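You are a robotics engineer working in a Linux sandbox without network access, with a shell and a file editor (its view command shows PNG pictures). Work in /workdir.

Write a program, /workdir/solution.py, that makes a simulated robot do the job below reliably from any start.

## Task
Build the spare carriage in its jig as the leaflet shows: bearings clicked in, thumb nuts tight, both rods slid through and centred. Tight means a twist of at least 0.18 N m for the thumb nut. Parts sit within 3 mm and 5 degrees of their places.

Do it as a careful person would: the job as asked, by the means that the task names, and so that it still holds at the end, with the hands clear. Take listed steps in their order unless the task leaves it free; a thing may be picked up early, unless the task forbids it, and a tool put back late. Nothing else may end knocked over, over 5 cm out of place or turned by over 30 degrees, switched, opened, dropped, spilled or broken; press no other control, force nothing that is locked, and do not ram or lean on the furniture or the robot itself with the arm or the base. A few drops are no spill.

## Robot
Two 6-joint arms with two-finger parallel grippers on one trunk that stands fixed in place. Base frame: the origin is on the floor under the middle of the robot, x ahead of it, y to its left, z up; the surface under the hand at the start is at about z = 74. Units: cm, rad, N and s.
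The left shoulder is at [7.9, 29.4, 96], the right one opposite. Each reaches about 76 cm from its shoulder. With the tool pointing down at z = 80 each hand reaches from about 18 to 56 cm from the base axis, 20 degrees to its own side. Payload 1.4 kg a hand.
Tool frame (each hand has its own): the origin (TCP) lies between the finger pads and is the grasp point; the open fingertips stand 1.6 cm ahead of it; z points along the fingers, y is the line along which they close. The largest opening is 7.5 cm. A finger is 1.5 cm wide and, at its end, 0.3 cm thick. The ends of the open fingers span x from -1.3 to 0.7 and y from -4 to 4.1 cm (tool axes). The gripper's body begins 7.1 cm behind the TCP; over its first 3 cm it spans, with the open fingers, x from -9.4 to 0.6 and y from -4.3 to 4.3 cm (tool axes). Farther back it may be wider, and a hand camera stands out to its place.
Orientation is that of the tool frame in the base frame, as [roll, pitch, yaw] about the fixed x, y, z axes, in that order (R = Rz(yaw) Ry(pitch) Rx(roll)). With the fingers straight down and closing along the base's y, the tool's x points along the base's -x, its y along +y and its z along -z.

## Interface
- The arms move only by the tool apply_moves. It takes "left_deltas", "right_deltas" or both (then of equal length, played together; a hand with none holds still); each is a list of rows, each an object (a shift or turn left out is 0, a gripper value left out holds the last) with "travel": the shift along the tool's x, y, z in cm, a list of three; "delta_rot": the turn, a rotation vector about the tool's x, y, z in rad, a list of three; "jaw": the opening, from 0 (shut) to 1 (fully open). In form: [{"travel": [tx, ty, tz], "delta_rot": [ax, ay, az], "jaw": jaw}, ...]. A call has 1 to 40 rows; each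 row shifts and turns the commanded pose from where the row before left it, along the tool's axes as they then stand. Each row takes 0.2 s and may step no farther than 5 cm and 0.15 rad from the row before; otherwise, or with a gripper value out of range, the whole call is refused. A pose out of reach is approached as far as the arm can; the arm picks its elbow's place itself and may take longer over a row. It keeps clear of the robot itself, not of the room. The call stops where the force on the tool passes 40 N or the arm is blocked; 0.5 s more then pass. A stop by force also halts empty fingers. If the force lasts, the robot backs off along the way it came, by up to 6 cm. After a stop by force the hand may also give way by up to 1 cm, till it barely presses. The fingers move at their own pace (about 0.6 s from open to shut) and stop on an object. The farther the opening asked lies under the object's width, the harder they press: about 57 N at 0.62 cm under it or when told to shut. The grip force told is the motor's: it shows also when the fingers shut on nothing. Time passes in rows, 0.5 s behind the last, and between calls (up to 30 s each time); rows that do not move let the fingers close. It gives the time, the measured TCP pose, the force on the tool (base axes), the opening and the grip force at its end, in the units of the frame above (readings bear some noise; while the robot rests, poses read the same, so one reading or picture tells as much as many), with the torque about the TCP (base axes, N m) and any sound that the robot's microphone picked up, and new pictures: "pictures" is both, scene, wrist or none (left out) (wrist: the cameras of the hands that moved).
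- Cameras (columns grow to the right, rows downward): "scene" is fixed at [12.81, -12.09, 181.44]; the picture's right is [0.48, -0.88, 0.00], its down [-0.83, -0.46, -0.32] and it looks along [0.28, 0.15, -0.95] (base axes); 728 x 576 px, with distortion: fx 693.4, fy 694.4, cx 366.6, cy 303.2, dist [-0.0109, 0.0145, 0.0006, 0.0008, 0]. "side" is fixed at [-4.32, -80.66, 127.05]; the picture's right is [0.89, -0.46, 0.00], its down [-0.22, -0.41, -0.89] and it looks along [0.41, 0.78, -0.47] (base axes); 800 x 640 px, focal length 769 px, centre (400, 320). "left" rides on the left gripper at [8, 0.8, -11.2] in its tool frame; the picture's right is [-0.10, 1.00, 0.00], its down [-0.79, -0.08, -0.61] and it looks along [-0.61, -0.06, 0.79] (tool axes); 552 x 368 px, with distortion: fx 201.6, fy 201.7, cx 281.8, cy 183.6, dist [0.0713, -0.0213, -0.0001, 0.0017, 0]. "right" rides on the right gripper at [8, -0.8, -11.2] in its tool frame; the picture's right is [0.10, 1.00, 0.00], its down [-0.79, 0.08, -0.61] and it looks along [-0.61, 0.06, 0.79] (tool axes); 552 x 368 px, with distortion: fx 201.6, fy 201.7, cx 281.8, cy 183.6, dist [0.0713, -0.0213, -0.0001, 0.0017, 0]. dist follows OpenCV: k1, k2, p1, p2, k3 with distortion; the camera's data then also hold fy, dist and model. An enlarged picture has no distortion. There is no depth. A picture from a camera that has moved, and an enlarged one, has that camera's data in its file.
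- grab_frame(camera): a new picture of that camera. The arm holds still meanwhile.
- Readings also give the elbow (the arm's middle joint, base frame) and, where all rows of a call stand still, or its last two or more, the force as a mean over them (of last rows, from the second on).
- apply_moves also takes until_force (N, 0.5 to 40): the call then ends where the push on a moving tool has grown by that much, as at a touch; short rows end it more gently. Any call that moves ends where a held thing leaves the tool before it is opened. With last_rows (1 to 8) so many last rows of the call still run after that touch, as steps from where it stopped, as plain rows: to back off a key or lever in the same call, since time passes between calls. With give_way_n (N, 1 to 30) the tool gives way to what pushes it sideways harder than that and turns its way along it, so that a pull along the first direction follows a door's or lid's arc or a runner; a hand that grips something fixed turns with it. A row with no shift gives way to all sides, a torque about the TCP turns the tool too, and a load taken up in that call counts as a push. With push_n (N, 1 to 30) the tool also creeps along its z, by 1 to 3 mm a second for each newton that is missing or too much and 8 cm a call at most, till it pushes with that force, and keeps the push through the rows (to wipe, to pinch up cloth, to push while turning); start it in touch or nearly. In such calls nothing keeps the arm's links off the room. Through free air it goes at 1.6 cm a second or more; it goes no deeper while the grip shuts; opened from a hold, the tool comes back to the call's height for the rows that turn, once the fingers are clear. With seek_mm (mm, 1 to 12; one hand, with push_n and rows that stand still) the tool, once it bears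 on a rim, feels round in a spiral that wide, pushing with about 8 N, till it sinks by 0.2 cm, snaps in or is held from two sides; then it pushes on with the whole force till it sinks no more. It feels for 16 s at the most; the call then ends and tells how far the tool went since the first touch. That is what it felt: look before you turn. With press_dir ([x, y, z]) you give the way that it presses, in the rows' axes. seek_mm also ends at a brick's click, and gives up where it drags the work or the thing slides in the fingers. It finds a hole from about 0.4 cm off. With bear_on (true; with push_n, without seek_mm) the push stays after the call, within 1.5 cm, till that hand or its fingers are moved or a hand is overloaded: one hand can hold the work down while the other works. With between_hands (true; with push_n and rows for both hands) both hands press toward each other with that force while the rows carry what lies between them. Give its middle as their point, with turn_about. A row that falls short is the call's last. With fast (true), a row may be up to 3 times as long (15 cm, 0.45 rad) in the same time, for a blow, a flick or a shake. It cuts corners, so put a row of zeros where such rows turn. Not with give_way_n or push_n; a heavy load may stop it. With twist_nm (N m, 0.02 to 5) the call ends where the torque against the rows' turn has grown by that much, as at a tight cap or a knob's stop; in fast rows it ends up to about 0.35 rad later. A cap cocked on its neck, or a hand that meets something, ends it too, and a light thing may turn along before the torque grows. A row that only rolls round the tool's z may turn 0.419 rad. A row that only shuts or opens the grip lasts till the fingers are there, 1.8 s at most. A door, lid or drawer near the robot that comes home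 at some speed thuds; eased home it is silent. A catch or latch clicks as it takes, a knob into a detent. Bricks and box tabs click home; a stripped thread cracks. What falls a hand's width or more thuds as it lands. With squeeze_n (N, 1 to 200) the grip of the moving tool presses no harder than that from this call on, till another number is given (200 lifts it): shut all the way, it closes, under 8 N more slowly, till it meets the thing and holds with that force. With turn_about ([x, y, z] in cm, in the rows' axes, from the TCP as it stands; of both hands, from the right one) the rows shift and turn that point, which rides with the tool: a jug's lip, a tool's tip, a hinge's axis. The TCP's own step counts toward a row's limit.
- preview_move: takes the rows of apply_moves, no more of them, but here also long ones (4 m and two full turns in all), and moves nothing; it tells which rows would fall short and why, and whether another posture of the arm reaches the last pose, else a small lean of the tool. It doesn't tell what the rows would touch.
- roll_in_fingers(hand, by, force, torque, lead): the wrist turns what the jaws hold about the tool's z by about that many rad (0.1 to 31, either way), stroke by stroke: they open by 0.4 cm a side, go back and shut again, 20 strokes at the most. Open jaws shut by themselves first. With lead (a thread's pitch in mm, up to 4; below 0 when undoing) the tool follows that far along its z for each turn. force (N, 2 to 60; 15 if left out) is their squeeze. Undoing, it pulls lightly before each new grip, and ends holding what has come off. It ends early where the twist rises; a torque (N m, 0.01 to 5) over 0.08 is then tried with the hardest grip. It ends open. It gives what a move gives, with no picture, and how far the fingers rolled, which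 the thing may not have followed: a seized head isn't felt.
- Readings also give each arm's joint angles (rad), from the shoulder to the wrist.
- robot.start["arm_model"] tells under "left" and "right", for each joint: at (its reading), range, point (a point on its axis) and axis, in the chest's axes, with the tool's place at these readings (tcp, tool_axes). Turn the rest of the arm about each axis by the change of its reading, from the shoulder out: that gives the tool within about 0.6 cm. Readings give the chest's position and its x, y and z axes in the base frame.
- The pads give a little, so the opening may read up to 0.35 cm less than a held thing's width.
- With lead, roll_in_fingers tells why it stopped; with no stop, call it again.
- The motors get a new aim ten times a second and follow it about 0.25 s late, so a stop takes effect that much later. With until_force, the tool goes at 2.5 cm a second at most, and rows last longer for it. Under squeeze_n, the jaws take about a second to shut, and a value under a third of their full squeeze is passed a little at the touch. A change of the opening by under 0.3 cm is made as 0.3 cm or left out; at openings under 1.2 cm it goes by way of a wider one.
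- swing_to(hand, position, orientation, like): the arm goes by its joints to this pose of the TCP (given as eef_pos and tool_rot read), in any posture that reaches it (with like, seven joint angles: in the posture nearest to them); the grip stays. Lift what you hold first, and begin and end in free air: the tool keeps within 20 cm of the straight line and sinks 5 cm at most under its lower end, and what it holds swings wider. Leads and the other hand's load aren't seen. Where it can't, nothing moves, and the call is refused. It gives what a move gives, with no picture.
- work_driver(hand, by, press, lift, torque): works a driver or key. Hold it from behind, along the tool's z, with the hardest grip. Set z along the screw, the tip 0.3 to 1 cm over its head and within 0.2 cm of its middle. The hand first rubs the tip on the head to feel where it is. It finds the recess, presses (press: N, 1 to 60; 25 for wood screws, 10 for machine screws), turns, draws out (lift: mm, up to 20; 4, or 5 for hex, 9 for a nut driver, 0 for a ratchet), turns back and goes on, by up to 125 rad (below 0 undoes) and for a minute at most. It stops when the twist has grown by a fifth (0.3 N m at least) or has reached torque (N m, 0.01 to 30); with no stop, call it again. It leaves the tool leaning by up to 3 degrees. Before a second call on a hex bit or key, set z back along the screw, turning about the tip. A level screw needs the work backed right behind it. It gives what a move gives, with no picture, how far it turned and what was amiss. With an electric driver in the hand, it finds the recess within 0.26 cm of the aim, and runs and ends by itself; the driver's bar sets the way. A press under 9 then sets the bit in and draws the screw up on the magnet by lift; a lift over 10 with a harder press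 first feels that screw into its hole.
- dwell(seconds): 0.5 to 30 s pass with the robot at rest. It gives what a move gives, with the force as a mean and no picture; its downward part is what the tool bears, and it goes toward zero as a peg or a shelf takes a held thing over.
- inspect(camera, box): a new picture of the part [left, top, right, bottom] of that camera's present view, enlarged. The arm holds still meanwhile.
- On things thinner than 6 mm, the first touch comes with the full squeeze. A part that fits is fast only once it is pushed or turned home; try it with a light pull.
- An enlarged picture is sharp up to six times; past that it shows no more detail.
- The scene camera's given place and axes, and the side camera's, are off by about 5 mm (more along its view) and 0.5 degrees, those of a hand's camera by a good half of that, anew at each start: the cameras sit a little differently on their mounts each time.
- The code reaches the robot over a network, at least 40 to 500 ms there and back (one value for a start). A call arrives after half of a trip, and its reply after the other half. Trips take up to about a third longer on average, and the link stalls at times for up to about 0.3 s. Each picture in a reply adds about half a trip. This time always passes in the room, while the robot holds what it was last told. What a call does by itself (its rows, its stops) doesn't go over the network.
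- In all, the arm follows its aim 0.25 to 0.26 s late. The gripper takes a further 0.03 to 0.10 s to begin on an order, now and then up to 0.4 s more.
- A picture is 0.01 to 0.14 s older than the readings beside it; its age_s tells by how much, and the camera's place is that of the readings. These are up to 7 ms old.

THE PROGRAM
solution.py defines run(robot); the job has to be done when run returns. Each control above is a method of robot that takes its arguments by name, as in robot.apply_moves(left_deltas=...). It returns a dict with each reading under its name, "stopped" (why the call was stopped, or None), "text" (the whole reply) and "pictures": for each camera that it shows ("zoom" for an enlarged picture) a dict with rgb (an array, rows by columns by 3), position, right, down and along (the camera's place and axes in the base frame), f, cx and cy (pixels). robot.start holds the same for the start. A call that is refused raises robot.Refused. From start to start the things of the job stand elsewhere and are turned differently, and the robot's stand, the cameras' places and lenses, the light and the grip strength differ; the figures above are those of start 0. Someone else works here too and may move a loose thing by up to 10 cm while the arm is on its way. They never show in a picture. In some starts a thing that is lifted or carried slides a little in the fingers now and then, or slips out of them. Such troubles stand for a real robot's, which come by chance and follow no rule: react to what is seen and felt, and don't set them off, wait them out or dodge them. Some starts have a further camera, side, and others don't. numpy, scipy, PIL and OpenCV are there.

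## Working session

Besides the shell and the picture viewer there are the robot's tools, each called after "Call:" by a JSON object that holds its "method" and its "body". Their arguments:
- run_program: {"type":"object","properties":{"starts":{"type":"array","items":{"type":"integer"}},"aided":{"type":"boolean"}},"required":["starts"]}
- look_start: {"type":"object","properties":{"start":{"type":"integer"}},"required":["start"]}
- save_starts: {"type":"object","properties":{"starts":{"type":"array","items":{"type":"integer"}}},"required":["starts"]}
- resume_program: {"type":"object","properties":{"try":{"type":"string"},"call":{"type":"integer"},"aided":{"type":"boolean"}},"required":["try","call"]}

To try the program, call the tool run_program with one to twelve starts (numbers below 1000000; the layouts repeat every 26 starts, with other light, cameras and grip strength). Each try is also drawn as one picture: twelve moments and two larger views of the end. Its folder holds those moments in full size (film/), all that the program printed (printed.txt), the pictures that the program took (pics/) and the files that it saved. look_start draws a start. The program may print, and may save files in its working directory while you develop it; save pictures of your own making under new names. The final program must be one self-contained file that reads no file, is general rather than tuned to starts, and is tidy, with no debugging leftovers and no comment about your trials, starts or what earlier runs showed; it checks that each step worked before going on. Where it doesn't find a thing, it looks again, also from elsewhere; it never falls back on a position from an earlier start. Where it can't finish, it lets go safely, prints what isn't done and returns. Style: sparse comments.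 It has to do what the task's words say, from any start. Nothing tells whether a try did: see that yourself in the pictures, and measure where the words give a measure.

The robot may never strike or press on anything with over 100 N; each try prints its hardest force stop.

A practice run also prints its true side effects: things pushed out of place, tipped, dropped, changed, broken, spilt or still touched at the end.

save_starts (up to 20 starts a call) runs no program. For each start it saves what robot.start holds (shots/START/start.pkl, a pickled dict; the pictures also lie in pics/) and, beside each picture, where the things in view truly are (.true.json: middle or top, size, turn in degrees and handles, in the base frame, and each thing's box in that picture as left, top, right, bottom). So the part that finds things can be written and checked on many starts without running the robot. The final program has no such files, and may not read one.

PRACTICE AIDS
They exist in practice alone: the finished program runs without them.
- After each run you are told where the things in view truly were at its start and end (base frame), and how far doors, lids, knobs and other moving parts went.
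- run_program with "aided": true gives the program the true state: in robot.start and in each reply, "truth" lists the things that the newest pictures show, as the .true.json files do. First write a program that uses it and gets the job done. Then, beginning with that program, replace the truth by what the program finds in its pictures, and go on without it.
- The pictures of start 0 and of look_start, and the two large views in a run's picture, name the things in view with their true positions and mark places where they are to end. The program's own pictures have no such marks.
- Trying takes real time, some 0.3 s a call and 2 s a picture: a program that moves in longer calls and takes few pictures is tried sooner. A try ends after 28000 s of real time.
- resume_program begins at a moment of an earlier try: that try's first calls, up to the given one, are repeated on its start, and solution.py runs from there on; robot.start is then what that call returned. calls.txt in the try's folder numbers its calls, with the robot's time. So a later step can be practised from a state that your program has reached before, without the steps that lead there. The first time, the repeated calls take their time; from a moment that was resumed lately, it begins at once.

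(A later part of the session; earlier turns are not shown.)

```bash
cd /workdir; cat src/g_bench.py
```

```text
# ---------------------------------------------------------------- moving about and looking

TILES = ([20, 0, 296, 184], [256, 0, 532, 184])
# Poses to look from, for the left arm and mirrored for the right: x, y, z, heading, tilt.
VIEWS = [(30, 35, 100, 0, 0), (30, 12, 100, -15, 0), (52, 22, 102, -5, 20)]
MORE_VIEWS = [(40, 42, 100, 15, 10), (42, 4, 98, -30, 15), (24, 24, 97, -10, -5), (55, 36, 102, 8, 25)]
JIG_VIEWS = [(44, 10, 98, 0, 10), (44, -4, 98, -15, 20), (36, 18, 99, 0, 0), (52, 16, 100, 0, 20)]
PARKED = (26, 48, 98, 35, 5)


def footprint(centre, radius, height=1.0):
    return np.vstack([ring(radius, z, 12) for z in (-height, height)]) + centre


class Bench:
    """The two arms, and what is known of the things on the table."""

    def __init__(self, robot):
        self.arms = self.right, self.left = Arm(robot, "right"), Arm(robot, "left")
        self.things = [Thing(PLATFORM, Pose(p=TABLE * UP))]
        self.jig = self.table = self.busy = None
        self.failures = []

    def room(self, *without):
        return Room([t for t in self.things if t not in without])

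    def loose(self, *kinds):
        return [t for t in self.things if t.kind in kinds and not t.mounted]

    def lacking(self, kind):
        return COUNTS[kind] - sum(t.kind is kind and t.mounted for t in self.things)

    def failed(self, thing):
        return sum(norm((p - thing.pose.p)[:2]) < 1.5 for p in self.failures)

    def likeliest(self, kind):
        """The loose things of a kind that are most to be believed in."""
        return sorted(self.loose(kind), key=lambda t: 0.25 * self.failed(t) - t.merit)[:self.lacking(kind)]

    def prune(self, keep=None):
        """Forgets doubtful parts beyond the number that there must be."""
        for kind in SMALL:
            sure = self.likeliest(kind) + [keep]
            self.things = [t for t in self.things if t not in self.loose(kind) or t in sure or t.merit > 1.45]

    def raised(self, arm, q, height):
        J = arm.kin.jacobian(q)
        out = unit((arm.pose(q).p - arm.kin.base) * (1, 1, 0))
        step = np.linalg.solve(np.array([out @ J[:3, 1:3], J[2, 1:3]]) + [[0, -6], [0, 0]], [-0.3 * height, height])
        return np.clip(q + np.r_[0, step, 0, 0, 0], LIMITS[:, 0] + 0.04, LIMITS[:, 1] - 0.04)

    def travel(self, arm, pose, jaw=None):
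        """Goes to a pose in free air, rising on the way as far as is needed to clear things."""
        if self.busy is not arm:
            if self.busy:
                self.park(self.busy)
            arm.resume()
        self.busy = arm
        if norm(pose.p - arm.pose().p) > 12:
            arm.trim = Pose()
        room, start, goal = self.room(arm.held), arm.links(), arm.solve(arm.reachable(pose))[0]
        width = max(arm.width, jaw or 0)

        def clearance(q):
            tool = arm.pose(q)
            load = room.distance((tool @ arm.hold)(arm.held.kind.points)) if arm.held else 9
            return min(room.clearance(arm, tool, width), load)

        enough, routes = min(2.0, 0.8 * clearance(start), 0.8 * clearance(goal)), []
        for height in (0, 3, 6, 10, 15):
            stops = [start, self.raised(arm, start, height), self.raised(arm, goal, height), goal] if height else [start, goal]
            least = min(clearance(q) for a, b in zip(stops, stops[1:]) for q in arm.sweep(a, b, 1.5))
            routes.append((least, [q for a, b in zip(stops, stops[1:]) for q in arm.sweep(a, b)]))
            if least >= enough:
                break
        if jaw is not None:
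            arm.jaw = min(jaw, OPENING)
        note('travel', arm.side, pose.p, 'rise', height, 'least', float(best(routes)[0]))  #DBG
        arm.glide(best(routes)[1], rest=2)

    def visit(self, arm, view, jaw=None):
        x, y, z, heading, tilt = view
        pose = Pose(tool_axes(arm.sign * heading * RAD, tilt * RAD), [x, arm.sign * y, z])
        while arm.solve(pose)[1] < 0.2 and pose.p[2] > 92:
            pose = pose.moved(-UP)
        self.travel(arm, pose, jaw)

    def park(self, arm):
        self.visit(arm, PARKED)
        self.busy = None

    def rise(self, arm, height, step=1.5):
        here = arm.pose()
        while height > 1 and arm.solve(here.moved(height * UP))[1] < 0.03:
            height -= 1
        arm.move(here.moved(height * UP), step, free=False)

    def assembly(self):
        """The carriage as far as it is built."""
        return PLATE + [s.placed(self.jig.inv() @ t.pose) for t in self.things if t.mounted for s in t.kind.solids]

    def occluders(self, arm, pic):
        return [pic.hand] + ([(arm.held.kind.solids, arm.eye.inv() @ arm.hold)] if arm.held else [])

    def sight(self, arm, pics=None):
        """Fits the jig in a picture, and corrects the arm's model by it."""
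        pics = pics or [arm.look_at(self.jig(footprint(-UP, 11)))]
        pose, _, spread = arm.expect(self.jig)
        doubt, solids, others = math.sqrt(max(np.linalg.eigvalsh(spread[:2, :2]))), STAND + self.assembly(), self.occluders(arm, pics[0])
        span = int(np.clip(pics[0].f / max(pose.p[2], 5) * (2.5 * doubt + 0.6), 12, 120))
        start = slide(pics[0], solids, pose, others, span, turns=np.arange(-2, 3) * 0.035 if doubt > 1 else (0.0,))
        firm = np.linalg.inv(4 * spread + np.linalg.inv(stiffness(0.5, 0.015)))
        fit = Fit(pics, solids, start, firm, others, prior=pose, reaches=(10, 7, 4, 2.5))
        note('sight', arm.side, 'doubt', doubt, 'sup', fit.support, fit.count, twist(pose, fit.pose) * [1, 1, 1, 57, 57, 57]); snap('sight', fit, pics)  #DBG
        if fit.support < 0.6 or fit.count < 100:
            return False
        arm.learn(self.jig, fit)
        arm.anchor(self.jig, fit.pose)
        return True

    def glimpse(self, arm, pic):
        """Corrects the hand's place by a part of the jig that a picture happens to show."""
        pose, scale = pic.pose.inv() @ self.jig, pic.f / norm(self.jig.p - pic.pose.p)
        fit = Fit([pic], STAND + self.assembly(), pose, stiffness(vec(0.4, 0.4, 0.15), 0.002, pic.pose.R.T), [pic.hand],
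                  reaches=(0.6 * scale, 0.25 * scale, 5, 2.5))
        note('glimpse', fit.support, fit.count, twist(self.jig, pic.pose @ fit.pose)[:3]); snap('glimpse', fit, [pic])  #DBG
        if fit.support > 0.6 and fit.count > 80:
            arm.anchor(self.jig, fit.pose)
            pic.pose = arm.camera()

    def locate_jig(self):
        arm = self.right
        for view in JIG_VIEWS:
            self.visit(arm, view, 0.0)
            pic = arm.look([115, 0, 437, 215])
            fit = find_jig(pic)
            note('jig', fit.support, fit.count); snap('jig', fit, [pic])  #DBG
            if fit.support > 0.62 and fit.count > 150:
                seen = pic.pose @ fit.pose
                self.jig = Pose(rot(wrap(math.atan2(seen.R[1, 0], seen.R[0, 0]), math.pi) * UP), vec(*seen.p[:2], DECK))
                if seen.R[:, 0] @ self.jig.R[:, 0] < 0:
                    fit.pose = fit.pose @ Pose(rot(math.pi * UP))
                arm.learn(self.jig, fit)
                self.things += [Thing(HOLDER, self.jig), Thing(CARRIAGE, self.jig)]
                return
        raise Stuck("the jig was not found")

    def calibrate(self, arm):
        """Looks at the jig from several sides, to learn how the arm's readings err."""
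        out = unit((self.jig.p - arm.kin.base) * (1, 1, 0))
        seen = 0
        for turn, tilt, height, aside in ((0, 15, 18, 0), (35, 20, 13, 0), (-35, 30, 9, 0), (0, 45, 8, 0),
                                          (-20, 10, 12, 14), (20, 25, 16, 6), (0, 30, 14, -4), (-15, 20, 18, 4)):
            pose = Pose(tool_axes(math.atan2(out[1], out[0]) + arm.sign * turn * RAD, tilt * RAD),
                        self.jig.p + height * UP - 0.6 * height * math.tan(tilt * RAD) * out + vec(-1, arm.sign * aside, 0))
            for _ in range(10):
                if arm.solve(pose)[1] > 0.5:
                    self.travel(arm, pose)
                    seen += self.sight(arm)
                    break
                pose = pose.moved(-2 * out)
            if seen == 5:
                return
        if seen < 3:
            raise Stuck("the " + arm.side + " hand's camera did not find the jig")

    def scan(self, arm, views):
        pics = []
        for view in views:
            self.visit(arm, view, 0.0)
            pics += [arm.look(tile) for tile in TILES]
        return pics

    def survey(self):
        for arm in self.arms:
            if not arm.find_fingers():
                self.visit(arm, VIEWS[0])
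                arm.find_fingers()
        self.park(self.left)
        self.locate_jig()
        pics = []
        for arm in self.arms:
            self.calibrate(arm)
            pics += self.scan(arm, VIEWS[::-1])
        if not self.find_fixtures(pics):
            pics += self.scan(self.left, MORE_VIEWS) + self.scan(self.right, MORE_VIEWS)
            if not self.find_fixtures(pics):
                raise Stuck("the cover or the rods were not found")
        self.list_parts(pics)

    def find_fixtures(self, pics):
        self.table = find_table(pics)
        found = [Thing(HOLDER, self.jig)]
        for kind, z, hx, hy in ((BOARD, 0.8, 7, 10), (COVER_REST, 1.9, 2.5, 6.2), (ROD_REST, 0.8, 4, 6)):
            merit, pose = find_slab(pics, TABLE + z, hx, hy, found)
            found.append(Thing(kind, pose.moved(-z * UP), merit))
        merit, pose = find_leaflet(pics)
        found.append(Thing(LEAFLET, pose, merit))
        _, board, cover_rest, rod_rest, leaflet = found
        note('fixtures', [(t.kind.name, round(float(t.merit), 2), t.pose.p[:2]) for t in found])  #DBG
        if min(cover_rest.merit, rod_rest.merit) < 0.65:
            return False
        self.things += [t for t in found[1:] if t.merit > 0.5] + [Thing(COVER, cover_rest.pose.moved(1.65 * UP), 2)]
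        self.things += [Thing(ROD, rod_rest.pose @ Pose(ALONG, [x, 0, 2]), 2) for x in (2.2, -2.2)]
        return True

    def list_parts(self, pics):
        sightings = [(t, pic, norm(t.pose.p - pic.pose.p)) for pic in pics for t in PartFinder(pic, self.things, self.table, 0.8).parts()]
        kept = []
        for thing, pic, distance in sorted(sightings, key=lambda s: 0.012 * s[2] - s[0].merit):
            if all(other is pic or norm(thing.pose.p - t.pose.p) > 0.5 + 0.06 * distance for t, other in kept):
                kept.append((thing, pic))
        found = [self.at_rest(t) for t, _ in kept]
        self.things = [t for t in self.things if t not in self.loose(*SMALL)] + found
        self.prune()
        for t in found: note('part', t.kind.name, t.pose.p, t.pose.R[:, 2], float(t.merit))  #DBG

    def list_large(self, pics, kind):
        """Puts down where the cover or the rods may be now: on their rest or on the table."""
        self.things = [t for t in self.things if t not in self.loose(kind)]
        rest = self.loose(COVER_REST if kind is COVER else ROD_REST)[0]
        taken = [t for t in self.things if t.kind not in SMALL and t.kind is not PLATFORM]
        if kind is ROD:
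            merit, pose = find_slab(pics, TABLE + 0.8, 4, 6, [t for t in taken if t is not rest])
            rest.pose = pose.moved(-0.8 * UP) if merit > 0.65 else rest.pose
            self.things += [Thing(ROD, rest.pose @ Pose(ALONG, [x, 0, 2]), 0.5) for x in (2.2, -2.2)]
            merit, pose = find_rod(pics, self.table, taken)
            self.things += [Thing(ROD, pose, 1 + merit)] * bool(merit > 0.35)
        else:
            merit, pose = find_slab(pics, TABLE + 0.5, 2.5, 6.2, taken)
            self.things.append(Thing(COVER, pose.moved(-0.25 * UP) if merit > 0.65 else rest.pose.moved(1.65 * UP), 2))
        note('large', kind.name, float(merit), pose.p, pose.R[:, 1])  #DBG

    def at_rest(self, part):
        """Sets a fitted part upright or level, and on what is under it, where it is nearly so."""
        axis = part.pose.R[:, 2]
        if abs(axis[2]) > 0.997 or abs(axis[2]) < 0.07:
            resting = unit(axis * ((0, 0, 1) if abs(axis[2]) > 0.5 else (1, 1, 0)))
            part.pose, axis = part.pose.turned(swing(axis, resting)), resting
        lift = floor_at(self.things, part.pose.p) + part.kind.extent(axis) - part.pose.p[2]
        part.pose = part.pose.moved(lift * (lift > -0.55) * UP)
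        return part

    def group(self, thing):
        """The thing, with the rest that it lies on and whatever else lies there."""
        for rest in self.loose(COVER_REST, ROD_REST):
            load = [t for t in self.loose(COVER, ROD) if t.pose.p[2] > TABLE + 1.5 and covered(t.pose.p, [rest], 0)]
            if thing in load:
                return [rest] + load
        return [thing]

    def refit(self, pic, thing, reach):
        """Corrects the place of a flat or long thing; gives by how much it is seen too high, or None."""
        group, centre = self.group(thing), thing.pose.p
        placed = lambda things: [s.placed(thing.pose.inv() @ t.pose) for t in things for s in t.kind.solids]
        solids, rest = placed(group), placed(t for t in group if t is not thing)
        firm = stiffness(vec(reach, reach, 0.25), vec(0.008, 0.008, 0.08), pic.pose.R.T)
        pose, scale, fits = pic.pose.inv() @ thing.pose, pic.f / norm(centre - pic.pose.p), []
        for yaw in (None, 0, 0.035, -0.035, 0.07, -0.07):
            start = pose if yaw is None else slide(pic, solids, pic.pose.inv() @ thing.pose.turned(yaw * UP), [pic.hand], int(reach * scale))
            fits.append(Fit([pic], solids, start, firm, [pic.hand], (max(0.3 * scale, 6), max(0.12 * scale, 4), 3, 2.5), pose))
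            if fits[-1].support > 0.8:
                break
        fit = max(fits, key=lambda f: f.support)
        own = Fit([pic], thing.kind.solids, fit.pose, stiffness(0.05, 0.005), [pic.hand, (rest, fit.pose)], (4, 2.5))
        seen = pic.pose @ fit.pose
        note('refit', thing.kind.name, np.array([f.support for f in fits]), fit.count, 'own', own.support, own.count, twist(thing.pose, seen) * [1, 1, 1, 57, 57, 57]); snap('refit', fit, [pic])  #DBG
        if fit.support < 0.4 or own.support < 0.5 or own.count < 30:
            return None
        yaw = twist(thing.pose, seen)[5]
        for t in group:
            t.pose = t.pose.turned(yaw * UP, centre).moved((seen.p - centre) * (1, 1, 0))
        return seen.p[2] - centre[2]

    def look_around(self, arm, centre, radius):
        """Brings the parts near a place up to date; gives those that were seen."""
        pic = arm.look_at(footprint(centre, radius))
        if norm(centre - self.jig.p) < 14:
            self.glimpse(arm, pic)
        for thing in self.loose(BOARD, COVER):
            if np.linalg.norm(thing.pose(thing.kind.points) - centre, axis=1).min() < 5:
                self.refit(pic, thing, 1.2)
        finder = PartFinder(pic, self.things, self.table)
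        found = [self.at_rest(t) for t in finder.parts() if norm(t.pose.p - centre) < 2 * radius]
        for thing in self.loose(*SMALL):
            if finder.shows(thing.pose.p) and norm(thing.pose.p - centre) < radius or any(
                    norm(thing.pose.p - t.pose.p) < 1.6 for t in found):
                self.things.remove(thing)
        self.things += found
        for t in found: note('  seen', t.kind.name, t.pose.p, t.pose.R[:, 2], np.round(t.info, 2)); snap('seen', t.fit, [pic])  #DBG
        return found

    def measure(self, arm, thing, enough=0.5):
        """Fits a loose thing in a close picture; its size tells how high the hand is."""
        kind = thing.kind
        if kind not in SMALL:
            high = self.refit(arm.look_at(thing.pose(1.2 * kind.points)), thing, 1.5)
            arm.trim = arm.trim.moved(-(high or 0) * UP)
            return high is not None
        pic = arm.look_at(footprint(thing.pose.p, 2.0), kind.zoom)
        pose, others = pic.pose.inv() @ thing.pose, [pic.hand]
        if covered(thing.pose.p, self.loose(CARRIAGE), 0.5):
            others.append((self.assembly(), pic.pose.inv() @ self.jig))
        scale = pic.f / norm(pose.p)
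        reaches = (max(0.2 * scale, 6), max(0.08 * scale, 4), 3, 2.5)
        starts = pose, slide(pic, kind.solids, pose, others, int(0.8 * scale))
        fit = max((Fit([pic], kind.solids, start, stiffness(0.4, 0.12), others, reaches) for start in starts), key=lambda f: f.support)
        seen = pic.pose @ fit.pose
        note('measure', kind.name, fit.support, fit.count, seen.p - thing.pose.p, seen.R[:, 2]); snap('measure', fit, [pic])  #DBG
        if fit.support < enough or fit.count < 30:
            return False
        thing.pose = seen
        arm.trim = arm.trim.moved(self.at_rest(thing).pose.p - seen.p)
        return True

    def measure_held(self, arm, pics=None):
        """Fits the held thing between the fingers."""
        kind, tool = arm.held.kind, arm.eye.inv()
        pics = pics or [arm.look_at((arm.pose() @ arm.hold)(kind.points * 1.15), kind.zoom)]
        pitch = 0.15 if kind in SMALL else 0.04
        firm, scale = stiffness(vec(0.2, 0.05, 0.2), vec(0.03, pitch, 0.03), tool.R), pics[0].f / 14
        reaches, fits = (max(0.15 * scale, 6), max(0.06 * scale, 4), 3, 2.5), []
        turns = (0,) if kind is BEARING and abs(arm.hold.R[1, 2]) > 0.9 else (0, 2 * pitch, -2 * pitch)
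        for turn, x, z in itertools.product(turns, (0, -0.35, 0.35), (0, 0.35, -0.3)):
            start = tool @ arm.hold.moved([x, 0, z]).turned([0, turn, 0])
            fits.append(Fit(pics, kind.solids, start, firm, [pics[0].hand], reaches))
            if fits[0].support > 0.6 or fits[-1].support > 0.8:
                break
        fit = max(fits, key=lambda f: f.support * min(f.count, 60) + 5 * (f is fits[0]))
        if kind is ROD:
            shift, clearness = rod_end(pics, fit.pose, [pics[0].hand], -1, 1.6)
            note('  rear', float(shift), float(clearness))  #DBG
            if clearness > 10 and abs(shift) > 0.1:
                fit = Fit(pics, kind.solids, fit.pose @ Pose(p=shift * UP), firm, [pics[0].hand], reaches)
        note('held', kind.name, fit.support, fit.count, len(fits), twist(arm.hold, arm.eye @ fit.pose) * [1, 1, 1, 57, 57, 57], 'w', float(arm.width)); snap('held', fit, pics)  #DBG
        if fit.support > 0.45 and fit.count > 25:
            arm.hold = arm.eye @ fit.pose
        return fit.support > 0.45 and fit.count > 25

    def seen_at(self, arm, kind, seat, heights):
        """The pose in which a thing that was let go is seen at or over its seat, or None."""
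        pic = arm.look_at(seat(kind.points * 1.3) + np.mean(heights) * UP, kind.zoom)
        others, scale = [pic.hand, (self.assembly(), pic.pose.inv() @ self.jig)], pic.f / norm(seat.p - pic.pose.p)
        firm = stiffness(vec(0.1, 0.1, 0.3), 0.05, pic.pose.R.T)
        fits = [Fit([pic], kind.solids, pic.pose.inv() @ seat.moved(h * UP), firm, others, (0.2 * scale, 0.1 * scale, 3, 2.5))
                for h in heights]
        fit = max(fits, key=lambda f: f.support * min(f.count, 60) + 4 * (f is fits[0]))
        note('seen at', kind.name, np.array([f.support for f in fits]), fit.count, twist(seat, pic.pose @ fit.pose) * [1, 1, 1, 57, 57, 57]); snap('seated', fit, [pic])  #DBG
        return pic.pose @ fit.pose if fit.support > 0.6 and fit.count > 30 else None
```

```bash
cd /workdir; cat src/h_fetch.py src/f_plan.py
```

```text
# ---------------------------------------------------------------- fetching things

# How far from its seat a part first meets its guide, and how hard it is held (N).
ENTRY = {BEARING: 0.6, IDLER: 1.6, SPACER: 3.6, COVER: 1.6, NUT: 1.1, ROD: 14.8}
SQUEEZE = {BEARING: 200, IDLER: 25, SPACER: 25, COVER: 40, NUT: 40, ROD: 200}
ROD_SHORT = 6.2      # a rod is let go so far before its seat, and taken anew by its end


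def stations(kind, seat):
    """The poses through which the hand has to take a part at its seat, each with the lift needed there."""
    if kind is ROD:
        return [(seat @ Pose(p=-back * UP), 2) for back in (ROD_SHORT, 11, ENTRY[ROD] + 1.5)]
    if kind is NUT:
        return [(seat.moved(0.6 * UP).turned(turn * UP), 2) for turn in (0, -0.9)]
    return [(seat.moved((0 if kind is BEARING else 0.3) * UP), ENTRY[kind] + 1.2)]


def leaning(kind, axis, rods):
    """For a thing set down with this axis: how far from rest it is, and how far from how it is needed."""
    upright, flat = math.acos(min(1, abs(axis[2]))), math.asin(min(1, abs(axis[2])))
    if kind is BEARING:
        skew = math.acos(min(1, abs(unit(axis * (1, 1, 0)) @ rods)))
        return flat / 32, skew + 2 * (skew > 40 * RAD)
    if kind is NUT and (axis[2] < 0 or upright > 45 * RAD):
        return flat / 15, 4.0
    return {ROD: flat / 4, COVER: upright / 10, SPACER: upright / 22}.get(kind, upright / 32), 0.0


class Fetcher(Bench):
    def placing(self, arm, room, kind, hold, width, place, margin=0.12):
        """The best of the poses in which a thing held so can be brought to its place."""
        choices, back, clear = [], hold.inv(), 0.04 if kind is BEARING else CLEAR
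        for seat in seatings(kind, place):
            if (seat.R @ back.R)[2, 2] < -0.5:
                eases = []
                for station, lift in stations(kind, seat):
                    eases.append(room.ease(arm, station @ back, (width + 0.65, width), clear, lift, margin))
                    if eases[-1] is None:
                        break
                else:
                    choices.append((min(eases), seat))
        return best(choices)

    def free_spots(self, room, kind, place):
        """Bare places on the table, handy for the arm that is nearest to the place."""
        base = min((arm.kin.base for arm in self.arms), key=lambda b: norm(b - place.p))
        points = grid(TABLE + 0.8, 1.5, (24, -46, 62, 46)).reshape(-1, 3)
        flat = spatial.cKDTree(room.points[room.points[:, 2] < TABLE + 8, :2])
        free = np.minimum(flat.query(points[:, :2])[0], inset(self.table, points) - 2) * (room.slabs.distance(points - 0.5 * UP) > 0)
        free -= {COVER: 4.5, ROD: 5.5}.get(kind, 0)
        merit = 0.4 * np.minimum(free, 5) - 0.05 * np.abs(np.linalg.norm((points - base)[:, :2], axis=1) - 46)
        merit -= 0.02 * np.abs(points[:, 1] - 0.3 * base[1])
        spots = []
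        for i in np.argsort(-merit):
            if free[i] > 2.6 and len(spots) < 12 and all(norm(points[i] - p) > 5 for _, p in spots):
                spots.append((merit[i], points[i]))
        return spots

    def staging(self, arm, room, kind, hold, width, spots, lenience=1.0):
        """The best way to set a thing down so that it comes to rest as it is needed."""
        attitudes = []
        for yaw, tilt in itertools.product(np.arange(24) * 15 * RAD, TILTS):
            R = tool_axes(yaw, tilt)
            lean, amiss = leaning(kind, R @ hold.R[:, 2], self.jig.R[:, 1])
            depth = -np.min(hold(kind.points) @ R[2] - R[2] @ hold.p)
            fingers = min(R[2] @ (vec(x, 0, 1.49) - hold.p) for x in (FRONT, -0.65))
            drop = max(0.03, 0.15 - fingers - depth)
            if lean < lenience * RAD and drop < 0.6 * lenience:
                attitudes.append((1.7 * lean / RAD + amiss + 2 * drop, R, depth + drop))
        found = None
        for cost, R, height in sorted(attitudes, key=lambda a: a[0]):
            for merit, spot in spots:
                if found and 1.6 + merit - cost < found[0]:
                    break
                tool = Pose(R, vec(*spot[:2], TABLE + height) - R @ hold.p)
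                ease = room.ease(arm, tool, (width + 1.0,))
                if ease is not None and (not found or ease + merit - cost > found[0]):
                    points = (tool @ hold)(kind.points)
                    if room.tree.query(points)[0].min() > 0.8 and inset(self.table, points).min() > 1:
                        found = ease + merit - cost, tool
        return found

    def choose(self, thing, place, arms, near=None):
        """The best grip: one that serves for the place as well, else one to set the thing down with."""
        room, options = self.room(thing), {}
        for grip in grips(thing):
            for arm in arms:
                ease = room.ease(arm, grip.tool, (grip.span + 0.7, grip.width), lift=3)
                if ease is not None:
                    merit = ease - grip.cost - (0.8 * near.gap(grip.tool)[1] if near else 0)
                    options[arm, grip.key] = best([(merit, arm, grip), options.get((arm, grip.key), (None,))])
        options = sorted(options.values(), key=lambda o: -o[0])
        spots = self.free_spots(room, thing.kind, place)
        for margin in (1.0, 0.45, None, 0.12) if thing.kind in SMALL else (1.0, 0.45, 0.12, None):
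            found = None
            for merit, arm, grip in options:
                if found and merit + (1.3 if margin else 2.8) < found[0]:
                    break
                then = (self.placing(arm, room, thing.kind, grip.hold, grip.width, place, margin) if margin else
                        self.staging(arm, room, thing.kind, grip.hold, grip.width, spots))
                if then and (not found or merit + then[0] > found[0]):
                    found = merit + then[0], arm, grip
            if found:
                note('plan', thing.kind.name, thing.pose.p, thing.pose.R[:, 2], found[1].side, 'margin', margin, 'merit', float(found[0]), 'z', found[2].tool.R[:, 2], 'y', found[2].tool.R[:, 1])  #DBG
                return found
        return None

    def opening(self, arm, thing, grip):
        room = self.room(thing)
        return next((grip.span + more for more in (1.8, 1.4, 1.0) if room.clearance(arm, grip.tool, grip.span + more) > 0.25),
                    grip.span + 0.7)

    def pick(self, thing, place):
        """Takes the thing up; gives the arm that holds it, or None."""
        plan = self.choose(thing, place, self.arms)
        if not plan:
            if thing.kind in SMALL:
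                self.rake(thing)
            return None
        _, arm, grip = plan
        for _ in range(3):
            self.travel(arm, grip.tool.moved(5.5 * UP), grip.span + 1.8)
            thing = self.find_again(arm, thing)
            plan = thing and self.choose(thing, place, [arm], grip.tool)
            if not plan:
                return None
            before, (_, arm, grip) = grip, plan
            shift, turn = before.tool.gap(grip.tool)
            if shift < 2.5 and turn < 0.4:
                break
        else:
            self.travel(arm, grip.tool.moved(4 * UP))
        return arm if self.take(arm, thing, grip) else None

    def take(self, arm, thing, grip):
        arm.jaw = self.opening(arm, thing, grip)
        arm.move(grip.tool.moved(3.0 * UP), 1.5)
        arm.move(grip.tool.moved(2.2 * UP))
        before = thing.pose
        if not self.measure(arm, thing):
            self.rise(arm, 4)
            return False
        tool = grip.tool.moved(thing.pose.p - before.p)
        long = 1 if thing.kind is COVER else 2
        if abs(before.R[2, long]) < 0.9:
            tool = tool.turned(swing(before.R[:, long], thing.pose.R[:, long])[2] * UP, thing.pose.p)
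        arm.move(tool.moved(1.6 * UP))
        arm.settle(tool.moved(1.5 * UP), TIP, 0.12, 3)
        arm.move(tool, 0.5, free=False)
        arm.settle(tool, TIP, 0.15, 2)
        note('at grip', arm.miss(tool, grip.hold.p))  #DBG
        arm.shut(SQUEEZE[thing.kind])
        note('shut', float(arm.width), 'of', float(grip.width))  #DBG
        if not -min(0.6, grip.width / 2) < arm.width - grip.width < 0.15:
            arm.open(grip.span + 1.0)
            self.rise(arm, 5)
            return False
        pitch = rotvec(arm.pose().R.T @ tool.R) * (0, 1, 0)
        arm.held, arm.gripped = thing, arm.width
        arm.hold = Pose(rot(pitch) @ grip.hold.R, arm.pose().inv()(thing.pose.p) * (1, 0, 1))
        self.rise(arm, 4.5, 1.0)
        self.measure_held(arm)
        return True

    def find_again(self, arm, thing):
        """Looks for the thing at its place and then around it; it may have been moved."""
        kind, centre = thing.kind, thing.pose.p
        if kind not in SMALL:
            self.look_around(arm, centre, 7)
            found = thing if self.measure(arm, thing) else None
        else:
            nearest = lambda radius: min((t for t in self.look_around(arm, centre, radius) if t.kind is kind),
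                                         key=lambda t: norm(t.pose.p - centre), default=None)
            found = nearest(5)
            if not found or norm(found.pose.p - centre) > 2.5:
                found = thing if self.measure(arm, thing, 0.62) else nearest(13)
        self.things = [t for t in self.things if t not in (thing, found)] + [found] * bool(found)
        self.prune(found)
        return found

    def raking(self, thing):
        """The best stroke that draws a part to a handier place with the side of the shut fingers."""
        room, choices, centre = self.room(thing), [], thing.pose.p
        points = thing.pose(thing.kind.points)
        top = points[:, 2].max()
        for arm, skew in itertools.product(self.arms, (0, 8, -8, 18, -18, 30, -30, 45, -45)):
            out = rot(skew * RAD * UP) @ unit((centre - arm.kin.base) * (1, 1, 0))
            heading, edge = math.atan2(out[1], out[0]), np.max((points - centre) @ out)
            for length in (3, 4.5, 6):
                track = centre - np.linspace(1, length, 8)[:, None] * out
                free = min(room.tree.query(track)[0].min(), room.slabs.distance(track * (1, 1, 0) + (TABLE + 0.4) * UP).min())
                if free < edge + 0.7:
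                    break
                handy = min(free - edge, 2.5) / 2.5 - 0.25 * max(0, norm((track[-1] - arm.kin.base)[:2]) - 67.5)
                for roll, tilt, beyond in itertools.product((90, -90), range(45, 70, 4), (1.0, 0.6, 0.2, -0.3, -0.8, -1.2)):
                    R = tool_axes(heading, tilt * RAD, roll * RAD)
                    sunk = max(0, beyond) * math.tan((80 - tilt) * RAD)
                    tool = Pose(R, vec(*(centre + (edge + beyond) * out)[:2], top + 0.22 - sunk) - 1.49 * R[:, 2])
                    eases = [room.ease(arm, tool.moved(-back * out), (0.0,), 0.05, 2.5) for back in (0, length)]
                    if None not in eases:
                        choices.append((min(eases) + handy + 1.5 * min(beyond, 0.7) + sunk, arm, tool, -length * out))
        return best(choices)

    def rake(self, thing):
        for _ in range(2):
            plan = self.raking(thing)
            if not plan:
                return
            _, arm, tool, stroke = plan
            self.travel(arm, tool.moved(5 * UP + 0.3 * stroke), 0.0)
            before, thing = thing.pose.p, self.find_again(arm, thing)
            if not thing or norm(thing.pose.p - before) > 3:
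                return
        arm.move(arm.reachable(tool.moved(2 * UP)))
        plan = self.measure(arm, thing) and self.raking(thing)
        if plan and plan[1] is arm:
            _, arm, tool, stroke = plan
            note('rake', thing.kind.name, thing.pose.p, arm.side, tool.R[:, 2], tool.R[:, 0], tool.p + 1.49 * tool.R[:, 2] - thing.pose.p, stroke, 'spare', arm.solve(tool)[1])  #DBG
            arm.move(tool.moved(1.5 * UP))
            arm.settle(tool.moved(1.2 * UP), TIP, 0.12, 3)
            arm.move(tool, 0.4, free=False)
            note('  at', arm.miss(tool, TIP)); arm.look_at(footprint(thing.pose.p, 3))  #DBG
            arm.glide(arm.line(tool, tool.moved(stroke), 0.3), -2.0 * UP, push=True)
            note('  end', arm.miss(tool.moved(stroke), TIP)); arm.look_at(footprint(thing.pose.p + stroke, 5))  #DBG
            arm.press(0 * UP, 2)
            thing.pose = thing.pose.moved(stroke)
        self.rise(arm, 5)

    def let_go(self, arm, more=0.7):
        thing = arm.held
        thing.pose = arm.pose() @ arm.hold
        arm.open(arm.width + more + 0.2)
        return thing

    def lay_down(self, thing):
        """Takes it that a thing has come to rest below where it was."""
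        axis, centre = thing.pose.R[:, 2], thing.pose.p
        if thing.kind is COVER:
            R, height = rot(swing(axis, UP)) @ thing.pose.R, 0.25
        else:
            axis = UP if abs(axis[2]) > 0.7 and thing.kind is not ROD else unit(axis * (1, 1, 0))
            R, height = about(axis), thing.kind.extent(axis)
        thing.pose = Pose(R, vec(*centre[:2], floor_at([t for t in self.things if t is not thing], centre) + height))

    def set_down(self, arm, place):
        kind, room = arm.held.kind, self.room(arm.held)
        spots = self.free_spots(room, kind, place)
        found = self.staging(arm, room, kind, arm.hold, arm.width, spots) or self.staging(arm, room, kind, arm.hold, arm.width, spots, 6)
        if not found:
            raise Stuck("there is no place to set the " + kind.name + " down")
        tool = found[1]
        note('stage', tool.p, (tool @ arm.hold).R[:, 2])  #DBG
        self.travel(arm, tool.moved(4 * UP))
        arm.move(tool.moved(0.8 * UP))
        for depth in (0, 0.25, 0.5):
            arm.move(tool.moved(-depth * UP), 0.4, free=False)
            if arm.miss(tool.moved(-depth * UP), arm.hold.p)[2] < -0.15:
                break
        self.lay_down(self.let_go(arm, 1.0))
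        self.rise(arm, 5)

    def search(self, kind):
        for views in (VIEWS, MORE_VIEWS):
            pics = self.scan(self.left, views) + self.scan(self.right, views)
            if views is VIEWS:
                first = pics
            if kind not in SMALL:
                self.list_large(first + pics * (views is not VIEWS), kind)
            self.list_parts(first + pics * (views is not VIEWS))
            if any(self.failed(t) < 3 for t in self.likeliest(kind)):
                return
        self.failures = []

    def fetch(self, kind, place):
        """Ends with a part of this kind in a hand that can bring it to the place."""
        searches = 0
        for _ in range(16):
            arm = next((a for a in self.arms if a.held), None)
            things = [t for t in self.likeliest(kind) if self.failed(t) < 3]
            if arm:
                found = self.placing(arm, self.room(arm.held), kind, arm.hold, arm.width + 0.1, place)
                if found:
                    return arm, found[1]
                self.set_down(arm, place)
            elif things:
                thing = min(things, key=lambda t: norm(t.pose.p - place.p) + 20 * self.failed(t))
                self.failures.append(thing.pose.p)
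                if self.pick(thing, place):
                    self.failures.pop()
            elif searches < 3:
                searches += 1
                self.search(kind)
        raise Stuck("no " + kind.name + " could be " + ("fetched" if things else "found"))

    def recover(self):
        """After a move was stopped: sees what the hand still holds, and gets clear."""
        arm = self.busy
        arm.read(arm.robot.dwell(seconds=1.0))
        arm.resume()
        thing, arm.held = arm.held, arm.held if arm.holds() else None
        if thing and not arm.held and arm.width > 0.4:
            arm.held, arm.gripped = thing, arm.width
            self.rise(arm, 3, 1.0)
            self.set_down(arm, self.jig)
        elif thing and not arm.held:
            thing.pose = arm.pose() @ arm.hold
            self.lay_down(thing)
        elif not thing and arm.jaw == 0 and arm.width > 0.4:
            arm.open(arm.width + 1.2)
        elif thing and thing.kind is ROD:
            arm.move(arm.reachable(arm.pose().moved(-2.5 * (arm.pose() @ arm.hold).R[:, 2])), 0.5, free=False)
        self.rise(arm, 4, 1.0)
        if arm.held:
            self.measure_held(arm)


# ---------------------------------------------------------------- planning

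TILTS = np.r_[-30:45:5, 44, 47, 50, 52] * RAD
CLEAR = 0.1


class Hull:
    """Several convex solids, each grown by a margin."""

    def __init__(self, solids, margins):
        self.normals = np.vstack([s.normals for s in solids]).T
        self.offsets = np.concatenate([s.offsets + m for s, m in zip(solids, margins)])
        self.starts = np.cumsum([0] + [len(s.offsets) for s in solids[:-1]])

    def distance(self, points):
        return np.maximum.reduceat(points @ self.normals - self.offsets, self.starts, 1).min(1)


class Hand:
    """The gripper with its wrist and camera, for keeping clear of things."""

    def __init__(self, sign, width):
        across = lambda side, y0, y1: Solid(*[[(x, y, z) for x, z in side] for y in (y0, y1)], DARK)
        solids = finger_solids(width)[:4] + [
            across([(0.6, -4.5), (-6.5, -4.5), (-9.5, -5), (-9.5, -6), (0.6, -6)], -width / 2 - 2.4, width / 2 + 2.4),
            prism(oblong(-4.45, 0, 5.05, max(4.3, width / 2 + 2.8)), -8.7, -6, DARK),
            cylinder(2.9, -19, -8.7, DARK, n=8, x=-4.4),
            prism(oblong(-7.5, 0, 6, 3.3), -20, -14, DARK),
            prism(oblong(3, 0.4 * sign, 5, 0.9), -12.9, -11.7, DARK),
            across([(8.9, -11), (10.2, -12.3), (8.6, -13.9), (7, -12.3)], 0.8 * sign - 1.2, 0.8 * sign + 1.2)]
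        margins = [0, 0.1, 0, 0.1, 0.3, 0.4, 0.8, 1.0, 0.4, 0.35]
        self.hull = Hull(solids, margins)
        self.corners = np.vstack([s.corners for s in solids])
        self.margins = np.repeat(margins, [len(s.corners) for s in solids])


hand_of = functools.lru_cache(None)(Hand)


class Room:
    """What the hand has to keep clear of."""

    def __init__(self, things):
        self.points = np.vstack([t.pose(t.kind.points) for t in things])
        slabs = [s.placed(t.pose) for t in things for s in t.kind.slabs]
        self.slabs = Hull(slabs, [0.0] * len(slabs))
        self.tree = spatial.cKDTree(self.points)

    def distance(self, points):
        return min(self.gap(points).min(), self.tree.query(points)[0].min())

    def gap(self, points):
        return np.minimum(points[:, 2] - TABLE, self.slabs.distance(points))

    def clearance(self, arm, tool, width):
        hand = hand_of(arm.sign, round(width, 1))
        least = np.min(self.gap(tool(hand.corners)) - hand.margins)
        if least > 0:
            local = (self.points - tool.p) @ tool.R
            near = (np.abs(local[:, 1]) < 8) & (np.abs(local[:, 0] + 1.5) < 14) & (np.abs(local[:, 2] + 9) < 13)
            least = min(least, hand.hull.distance(local[near]).min(initial=9))
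        return least

    def ease(self, arm, tool, widths, clear=CLEAR, lift=4.0, margin=0.12):
        """How well the arm can take up this pose from above; None if it can't."""
        q, spare = arm.solve(tool)
        if spare < margin or arm.solve(tool.moved(lift * UP))[1] < margin - 0.07:
            return None
        least = 9
        for pose, width in [(tool, w) for w in widths] + [(tool.moved(1.2 * UP), widths[0])]:
            least = min(least, self.clearance(arm, pose, width))
            if least < clear:
                return None
        return (min(least, 0.6) / 0.6 + 0.8 * math.sqrt(min(spare, 2.5) / 2.5) - 0.4 * ramp(q[2], 1.1, 0.65)
                - 0.3 * math.acos(min(1, -tool.R[2, 2])) - 0.1 * abs(q[5]))


class Grip:
    """A way to take a thing: the tool's pose, the thing's pose in the tool, and its width."""

    def __init__(self, tool, hold, width, cost=0.0):
        self.tool, self.hold, self.width, self.cost = tool, hold, width, cost
        self.key = tuple(np.round(np.r_[hold.R[:, 2] * 12, hold.p * 4]).astype(int))


def pinch(R, centre, depth):
    """The tool's pose with its fingers' lowest corner this far below a point between them."""
    anchor = vec(0.5 * np.clip(-R[2, 0] / 0.64, -1, 1), 0, 1.49)
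    lowest = min(R[2] @ vec(x, 0, 1.49) for x in (FRONT, -0.65))
    return Pose(R, vec(*(centre - R @ anchor)[:2], centre[2] - depth - lowest))


def small_grips(part):
    kind, centre, axis = part.kind, part.pose.p, part.pose.R[:, 2]
    upright = abs(axis[2]) > 0.995
    if upright:
        axis = np.sign(axis[2]) * UP
    if kind is not NUT and axis[2] < 0:
        axis = -axis
    below = min(kind.extent(axis), 1.0) - 0.3
    for yaw in (0 if upright else math.atan2(axis[1], axis[0])) + np.arange(36) * 10 * RAD:
        for tilt in TILTS:
            R = tool_axes(yaw, tilt)
            local = R.T @ axis
            skew = math.asin(min(1, abs(local[1])))
            if skew < (12 if abs(axis[2]) > 0.5 else 31) * RAD:
                tool, width, local = pinch(R, centre, below), 2 * kind.radius, unit(local * (1, 0, 1))
            elif skew > 78 * RAD and kind is BEARING:
                tool, width, local, skew = pinch(R, centre, 0.25), 2 * kind.half, vec(0, 1, 0), math.pi / 2 - skew
            else:
                continue
            if kind is not NUT and local[2] > 0:
                local = -local
            grip = Grip(tool, Pose(about(local), tool.inv()(centre)), width, 1.5 * skew)
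            grip.span = width * math.cos(skew) + 2 * (kind.half + kind.radius - width / 2) * math.sin(skew)
            yield grip


def cover_grips(cover):
    for yaw, tilt, roll in itertools.product((90, -90), range(0, 55, 5), (0, 6, -6, 11, -11)):
        R = cover.pose.R @ rot(roll * RAD * vec(0, 1, 0)) @ tool_axes(yaw * RAD, tilt * RAD)
        for y in (0, -1.8, 1.8, -5.2, 5.2):
            depth = min(0.65 + 2.5 * abs(roll) * RAD, cover.pose.p[2] - TABLE - 0.12 - 2.9 * abs(roll) * RAD)
            tool = pinch(R, cover.pose([0, y, 0]), depth)
            grip = Grip(tool, tool.inv() @ cover.pose, 5.0, 0.05 * abs(y) + 0.04 * abs(roll))
            grip.span, grip.key = 5.0, (yaw, tilt, roll, y)
            yield grip


def rod_grips(rod, tilts=(25, 30, 35), lengths=(12.0, 13.5)):
    """Grips that point along the rod, with so much of it standing out ahead."""
    for sign, tilt, lean, ahead in itertools.product((1, -1), tilts, range(-48, 49, 8), lengths):
        axis = sign * rod.pose.R[:, 2]
        R = rot(lean * RAD * axis) @ tool_axes(math.atan2(axis[1], axis[0]), tilt * RAD)
        depth = min(0.9, rod.pose.p[2] - TABLE - 0.12)
        tool = pinch(R, rod.pose.p + (10 - ahead) * axis, depth)
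        tool = tool.moved(R[:, 1] * tool.inv()(rod.pose.p)[1])
        cost = 0.03 * (35 - tilt) + 0.004 * abs(lean) + 0.1 * (ahead - 12)
        grip = Grip(tool, Pose(about(R.T @ axis), tool.inv()(rod.pose.p)), 0.8, cost)
        grip.span, grip.key = 0.8, (tilt, ahead)
        yield grip


def nut_grip(centre, heading, tilt):
    return pinch(tool_axes(heading, tilt), centre, 0.2)


def grips(thing):
    return {COVER: cover_grips, ROD: rod_grips}.get(thing.kind, small_grips)(thing)


def seatings(kind, place):
    """The poses in which a thing fills its place."""
    if kind is COVER:
        return [place, place @ Pose(rot(math.pi * UP))]
    flips = (0,) if kind is NUT else (0, math.pi)
    return [place @ Pose(rot([flip, 0, 0]) @ rot(spin * UP)) for flip in flips for spin in np.arange(0, 360, 6) * RAD]


def best(choices):
    """Of (merit, ...) tuples, the best one that has a merit."""
    return max((c for c in choices if c[0] is not None), key=lambda c: c[0], default=None)
```

```bash
cd /workdir; cat /tmp/tip2.py; cat exp/short1.py; cat exp/dbg0.py; grep -n "def rod_end" -A32 src/e_find.py; cp /tmp/tip2.py tools/tip2.py
```

```text
exec(open('/tmp/lib.py').read())
from PIL import Image
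def rod_tip(pic, pose):
    """The shift across the view that takes the held rod's far end to where it is seen, or None."""
    eye, tip = pose.inv().p, pose(9.9 * UP)
    facing = math.atan2(eye[1], eye[0]) + np.linspace(-1.1, 1.1, 15)
    rim = pose(np.c_[0.4 * np.cos(facing), 0.4 * np.sin(facing), 0 * facing + 9.9])
    shifts, way = np.arange(-1.1, 0.9, 0.02), unit(pose.R[:, 2] - unit(tip) * (unit(tip) @ pose.R[:, 2]))
    uv = pic.pixel(rim[:, None] + shifts[:, None] * way)
    side = pic.f / tip[2] * 0.06 * unit(np.diff(pic.pixel(rim[[0, -1]]), axis=0)[0])
    clear = np.all([np.isinf(cast(pic, [pic.hand], (uv + d).reshape(-1, 2))[0]) for d in (side, -side)], 0).reshape(uv.shape[:2])
    colours = sample(pic.smooth(1.0), uv)
    change = np.linalg.norm(colours[:, 4:] - colours[:, :-4], axis=2)
    clear = clear[:, 4:] & clear[:, :-4]
    strength = np.sum(np.minimum(change, 80) * clear, 0) / np.maximum(clear.sum(0), 1)
    peaks = np.flatnonzero((strength == ndimage.maximum_filter1d(strength, 9)) & (strength > max(15, 0.4 * strength.max())))
    return (shifts[2 + peaks[0]], strength[peaks[0]], clear[:, peaks[0]].sum(), way) if len(peaks) else None
if __name__=='__main__':
  D=pickle.load(open('/tmp/rods.pkl','rb')); rows=[]
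  for name,r,cl,es in D:
    hold0=Pose(*r[0][1]['hold']); out=[]; ims=[]
    for i,e in r:
        fs=[f for f in e['fits'] if f['tag']=='held']
        if not fs: continue
        pic=mkpic(e); eye=Pose(*e['eye']); pic.hand=(finger_solids(e['width']),eye.inv())
        h=eye@Pose(*fs[0]['pose'])
        # kinematic in-plane pose, lateral from the fit, slide from the fit
        t=h(10*UP); t0=hold0(10*UP); b=h(-10*UP); b0=hold0(-10*UP); ax=hold0.R[:,2]
        t0=t0+vec(0,t[1]-t0[1],0)+ax*((b-b0)@ax); b0=b0+vec(0,b[1]-b0[1],0)+ax*((b-b0)@ax)
        P=eye.inv()@Pose(about(unit(t0-b0)),(t0+b0)/2)
        res=rod_tip(pic,P); tag='c' if any(f['tag']=='reg' for f in e['fits']) else 'w'
        out.append('%d%s:%s'%(i,tag,'%.2f(%d,%d)'%res[:3] if res else '-'))
        if len(ims)<5:
            k=70/(pic.f/26); c=pic.pixel(P(10*UP)); im=cv2.warpAffine(e['rgb'],np.float32([[k,0,55-k*c[0]],[0,k,75-k*c[1]]]),(110,150))
            if res:
              for u in pic.pixel(P(ring(0.4,9.9,12))+res[0]*res[3]): cv2.circle(im,(int(55+k*(u[0]-c[0])),int(75+k*(u[1]-c[1]))),1,(255,0,0),-1)
            cv2.putText(im,name+':'+str(i),(2,12),0,0.4,(255,255,0),1); ims.append(im)
    print(name,' '.join(out[:11])); rows.append(np.hstack(ims+[ims[0]*0]*(5-len(ims))))
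  while len(rows)%2: rows.append(rows[0]*0)
  Image.fromarray(np.vstack([np.hstack(rows[i:i+2]) for i in range(0,len(rows),2)])).save('/tmp/o.png')
_main=main
def main(job,extra):
    global STEPS
    k=int(round(job.right.robot.start['left_eef_pos'][0]*100))%4
    STEPS=[STEPS[i] for i in ((8,9,10,11) if k==0 else (0,1,13,2,3,14))]
    note('SUBSET',k)
    _main(job,extra)
_ends=Job.rod_ends
def rod_ends(self,arm,pose,span):
    r=_ends(self,arm,pose,span)
    if span<3 and not getattr(self,'wide',0):
        self.wide=1; note('wide test',_ends(self,arm,pose@Pose(p=-4*UP),8.0))
    return r
Job.rod_ends=rod_ends
import pickle,time,os
np.set_printoptions(precision=2,suppress=True,linewidth=220)
LOG=[];PICS=[];NOW=[0.0,0]
def note(*a):
    LOG.append('%6.0f c%d '%tuple(NOW)+' '.join('%.2f'%x if isinstance(x,float) else str(x) for x in a))
TR=[]
def trace(arm,n):
    r=arm.reply; NOW[0]=r["time"]
    TR.append(dict(t=r['time'],side=arm.side,n=n,q=arm.q.copy(),aim=arm.aim.copy(),way=arm.way.copy(),load=arm.load.copy(),drag=arm.drag.copy(),w=arm.width,g=r[arm.side+'_grasp_force'],F=r[arm.side+'_ft_force'],M=r[arm.side+'_moment'],p=arm.pose().p))
    extra=[l for l in r['text'].split('\n') if not l.startswith(('left_','right_','time','chest','stops so far')) and 'joints allow' not in l]
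    if extra: note('   text',arm.side,' | '.join(extra)[:260])
def keep(arm,pic):
    pic.n=len(PICS)
    PICS.append(dict(t=NOW[0],side=arm.side,rgb=pic.rgb.astype(np.uint8),f=pic.f,c=pic.c,pose=(pic.pose.R,pic.pose.p),links=pic.links,tint=pic.tint,width=arm.width,eye=(arm.eye.R,arm.eye.p),hold=(arm.hold.R,arm.hold.p),held=arm.held and arm.held.kind.name,fits=[]))
def snap(tag,fit,pics):
    for pic in pics:
        PICS[pic.n]['fits'].append(dict(tag=tag,pose=(fit.pose.R,fit.pose.p),support=fit.support,count=fit.count,
            uv=[(o.pic.pixel(fit.pose(o.points)),fit.good[i:i+len(o.points)]) for o,i in zip(fit.outlines,np.cumsum([0]+[len(o.points) for o in fit.outlines])) if o.pic is pic] if fit.count else []))
def dump():
    open('log.txt','w').write('\n'.join(LOG)+'\n'); pickle.dump(dict(pics=PICS,trace=TR),open('log.pkl','wb'))
class Counted:
    def __init__(s,r): s.r=r; s.start=r.start; s.Refused=r.Refused
    def __getattr__(s,n):
        def f(*a,**k):
            NOW[1]+=1; return getattr(s.r,n)(*a,**k)
        return f
def plain(x,job):
    if isinstance(x,Pose): return ('Pose',x.R,x.p)
    if isinstance(x,Thing): return ('Thing',job.things.index(x))
    if isinstance(x,Arm): return ('Arm',x.side)
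    if isinstance(x,Solid): return ('Solid',x.__dict__)
    return x
def unplain(x,job):
    if isinstance(x,tuple) and x and isinstance(x[0],str):
        if x[0]=='Pose': return Pose(x[1],x[2])
        if x[0]=='Thing': return job.things[x[1]]
        if x[0]=='Arm': return getattr(job,x[1])
        if x[0]=='Solid': s=Solid.__new__(Solid); s.__dict__.update(x[1]); return s
    return x
STATES={}
def checkpoint(job,tag,**k):
    note('CHECKPOINT',tag,'call',NOW[1])
    STATES[NOW[1]]=copy.deepcopy(dict(tag=tag,t=NOW[0],extra={a:plain(b,job) for a,b in k.items()},things=[(t.kind.name,t.pose.R,t.pose.p,t.merit,t.mounted) for t in job.things],
        job={a:plain(b,job) for a,b in job.__dict__.items() if a not in('things','arms','left','right')},
        arms=[{a:plain(b,job) for a,b in arm.__dict__.items() if a not in('robot','kin','reply')}|{'base':arm.kin.base} for arm in job.arms]))
    STATES[NOW[1]]['arms']=[a|{'lens':{k:(v if k!='rgb' else np.zeros((368,552,0))) for k,v in a['lens'].items()}} for a in STATES[NOW[1]]['arms']]
    pickle.dump(STATES,open('states.pkl','wb'))
def restore(robot,S):
    job=Job.__new__(Job); K={k.name:k for k in globals().values() if isinstance(k,Kind)}; job.things=[]
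    for n,R,p,m,mo in S['things']:
        t=Thing(K[n],Pose(R,p),m); t.mounted=mo; job.things.append(t)
    job.arms=job.right,job.left=Arm.__new__(Arm),Arm.__new__(Arm)
    for arm,d in zip(job.arms,S['arms']):
        arm.__dict__.update({a:unplain(b,job) for a,b in d.items()}); arm.robot=robot; arm.kin=Kinematics(arm.side,d['base'])
    job.failures=[]; job.__dict__.update({a:unplain(b,job) for a,b in S['job'].items()})
    return job,{a:unplain(b,job) for a,b in S['extra'].items()}
RESUME=None
def run(robot):
    import traceback
    robot=Counted(robot)
    try:
        if RESUME:
            job,extra=restore(robot,RESUME[1]); NOW[:]=RESUME[1]['t'],RESUME[0]
        else: job,extra=Job(robot),{}
        main(job,extra)
    except Exception:
        note(traceback.format_exc()); print(traceback.format_exc().strip().split('\n')[-1],'at %.0f s'%NOW[0])
    finally: dump()
def main(job,extra):
    if not job.jig: job.survey()
    if RESUME:
        job.busy and job.busy.resume()
    for kind,pose in STEPS:
        place=job.jig@pose
        if not any(t.mounted and t.kind is kind and norm(t.pose.p-place.p)<1 for t in job.things):
            if 'thing' in extra:
                th=extra.pop('thing')
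                if {BEARING: job.click, NUT: job.screw_down, ROD: job.centre}.get(kind, job.check)(th,place): th.pose,th.mounted=place,True; continue
            checkpoint(job,kind.name); job.mount(kind,place)
    checkpoint(job,'end'); job.park(job.busy); print('done at %.0f s'%NOW[0])
170:def rod_end(pics, pose, others, end, span):
171-    """How far along the axis one end of a rod is seen from where it should be, and how clearly."""
172-    shifts, steps = np.arange(-span, span + 0.01, 0.04), vec(-1, 0, 1)
173-    score = -6 * np.abs(shifts) / span
174-    for pic in pics:
175-        def strength(outline, points):
176-            uv = pic.pixel(pose(points))
177-            return (ramp(outline.response(uv, steps, 1.0).max(1), 3, 14) - 0.4) * pic.inside(uv, 3)
178-
179-        sides = Outline(pic, [cylinder(0.4, end * (10 - span), end * (10 + span), STEEL, n=16)], pose, others)
180-        sides.keep(np.abs(end * sides.points[:, 2] - 10) < span - 0.01)
181-        if len(sides.points):
182-            score += (end * (sides.points[:, 2] - shifts[:, None]) < 10) @ strength(sides, sides.points)
183-        rim = Outline(pic, ROD.solids, pose, others, 2.0, margin=-100)
184-        rim.keep(end * rim.points[:, 2] > 9.85)
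185-        if len(rim.points):
186-            score += [np.sum(strength(rim, rim.points + s * UP) - strength(rim, rim.points * (0.4, 0.4, 1) + s * UP))
187-                      for s in shifts]
188-    shift = shifts[score.argmax()]
189-    return shift, score.max() - score[np.abs(shifts - shift) > 0.35].max()
190-
191-
192-def attitudes(kind):
193-    """The directions in which a loose part's axis may point."""
194-    rings = [(0, 1), (28, 6), (58, 10)] + ([(90, 12), (180, 1)] if kind is NUT else [(90, 24)])
195-    return [math.cos(tilt * RAD) * UP + math.sin(tilt * RAD) * level(2 * math.pi * k / n)
196-            for tilt, n in rings for k in range(n // 2 if n == 24 else n)]
197-
198-
199-def floor_at(things, point):
200-    """The height of what a part at this place rests on."""
201-    tops = [TABLE]
202-    for t in things:
```

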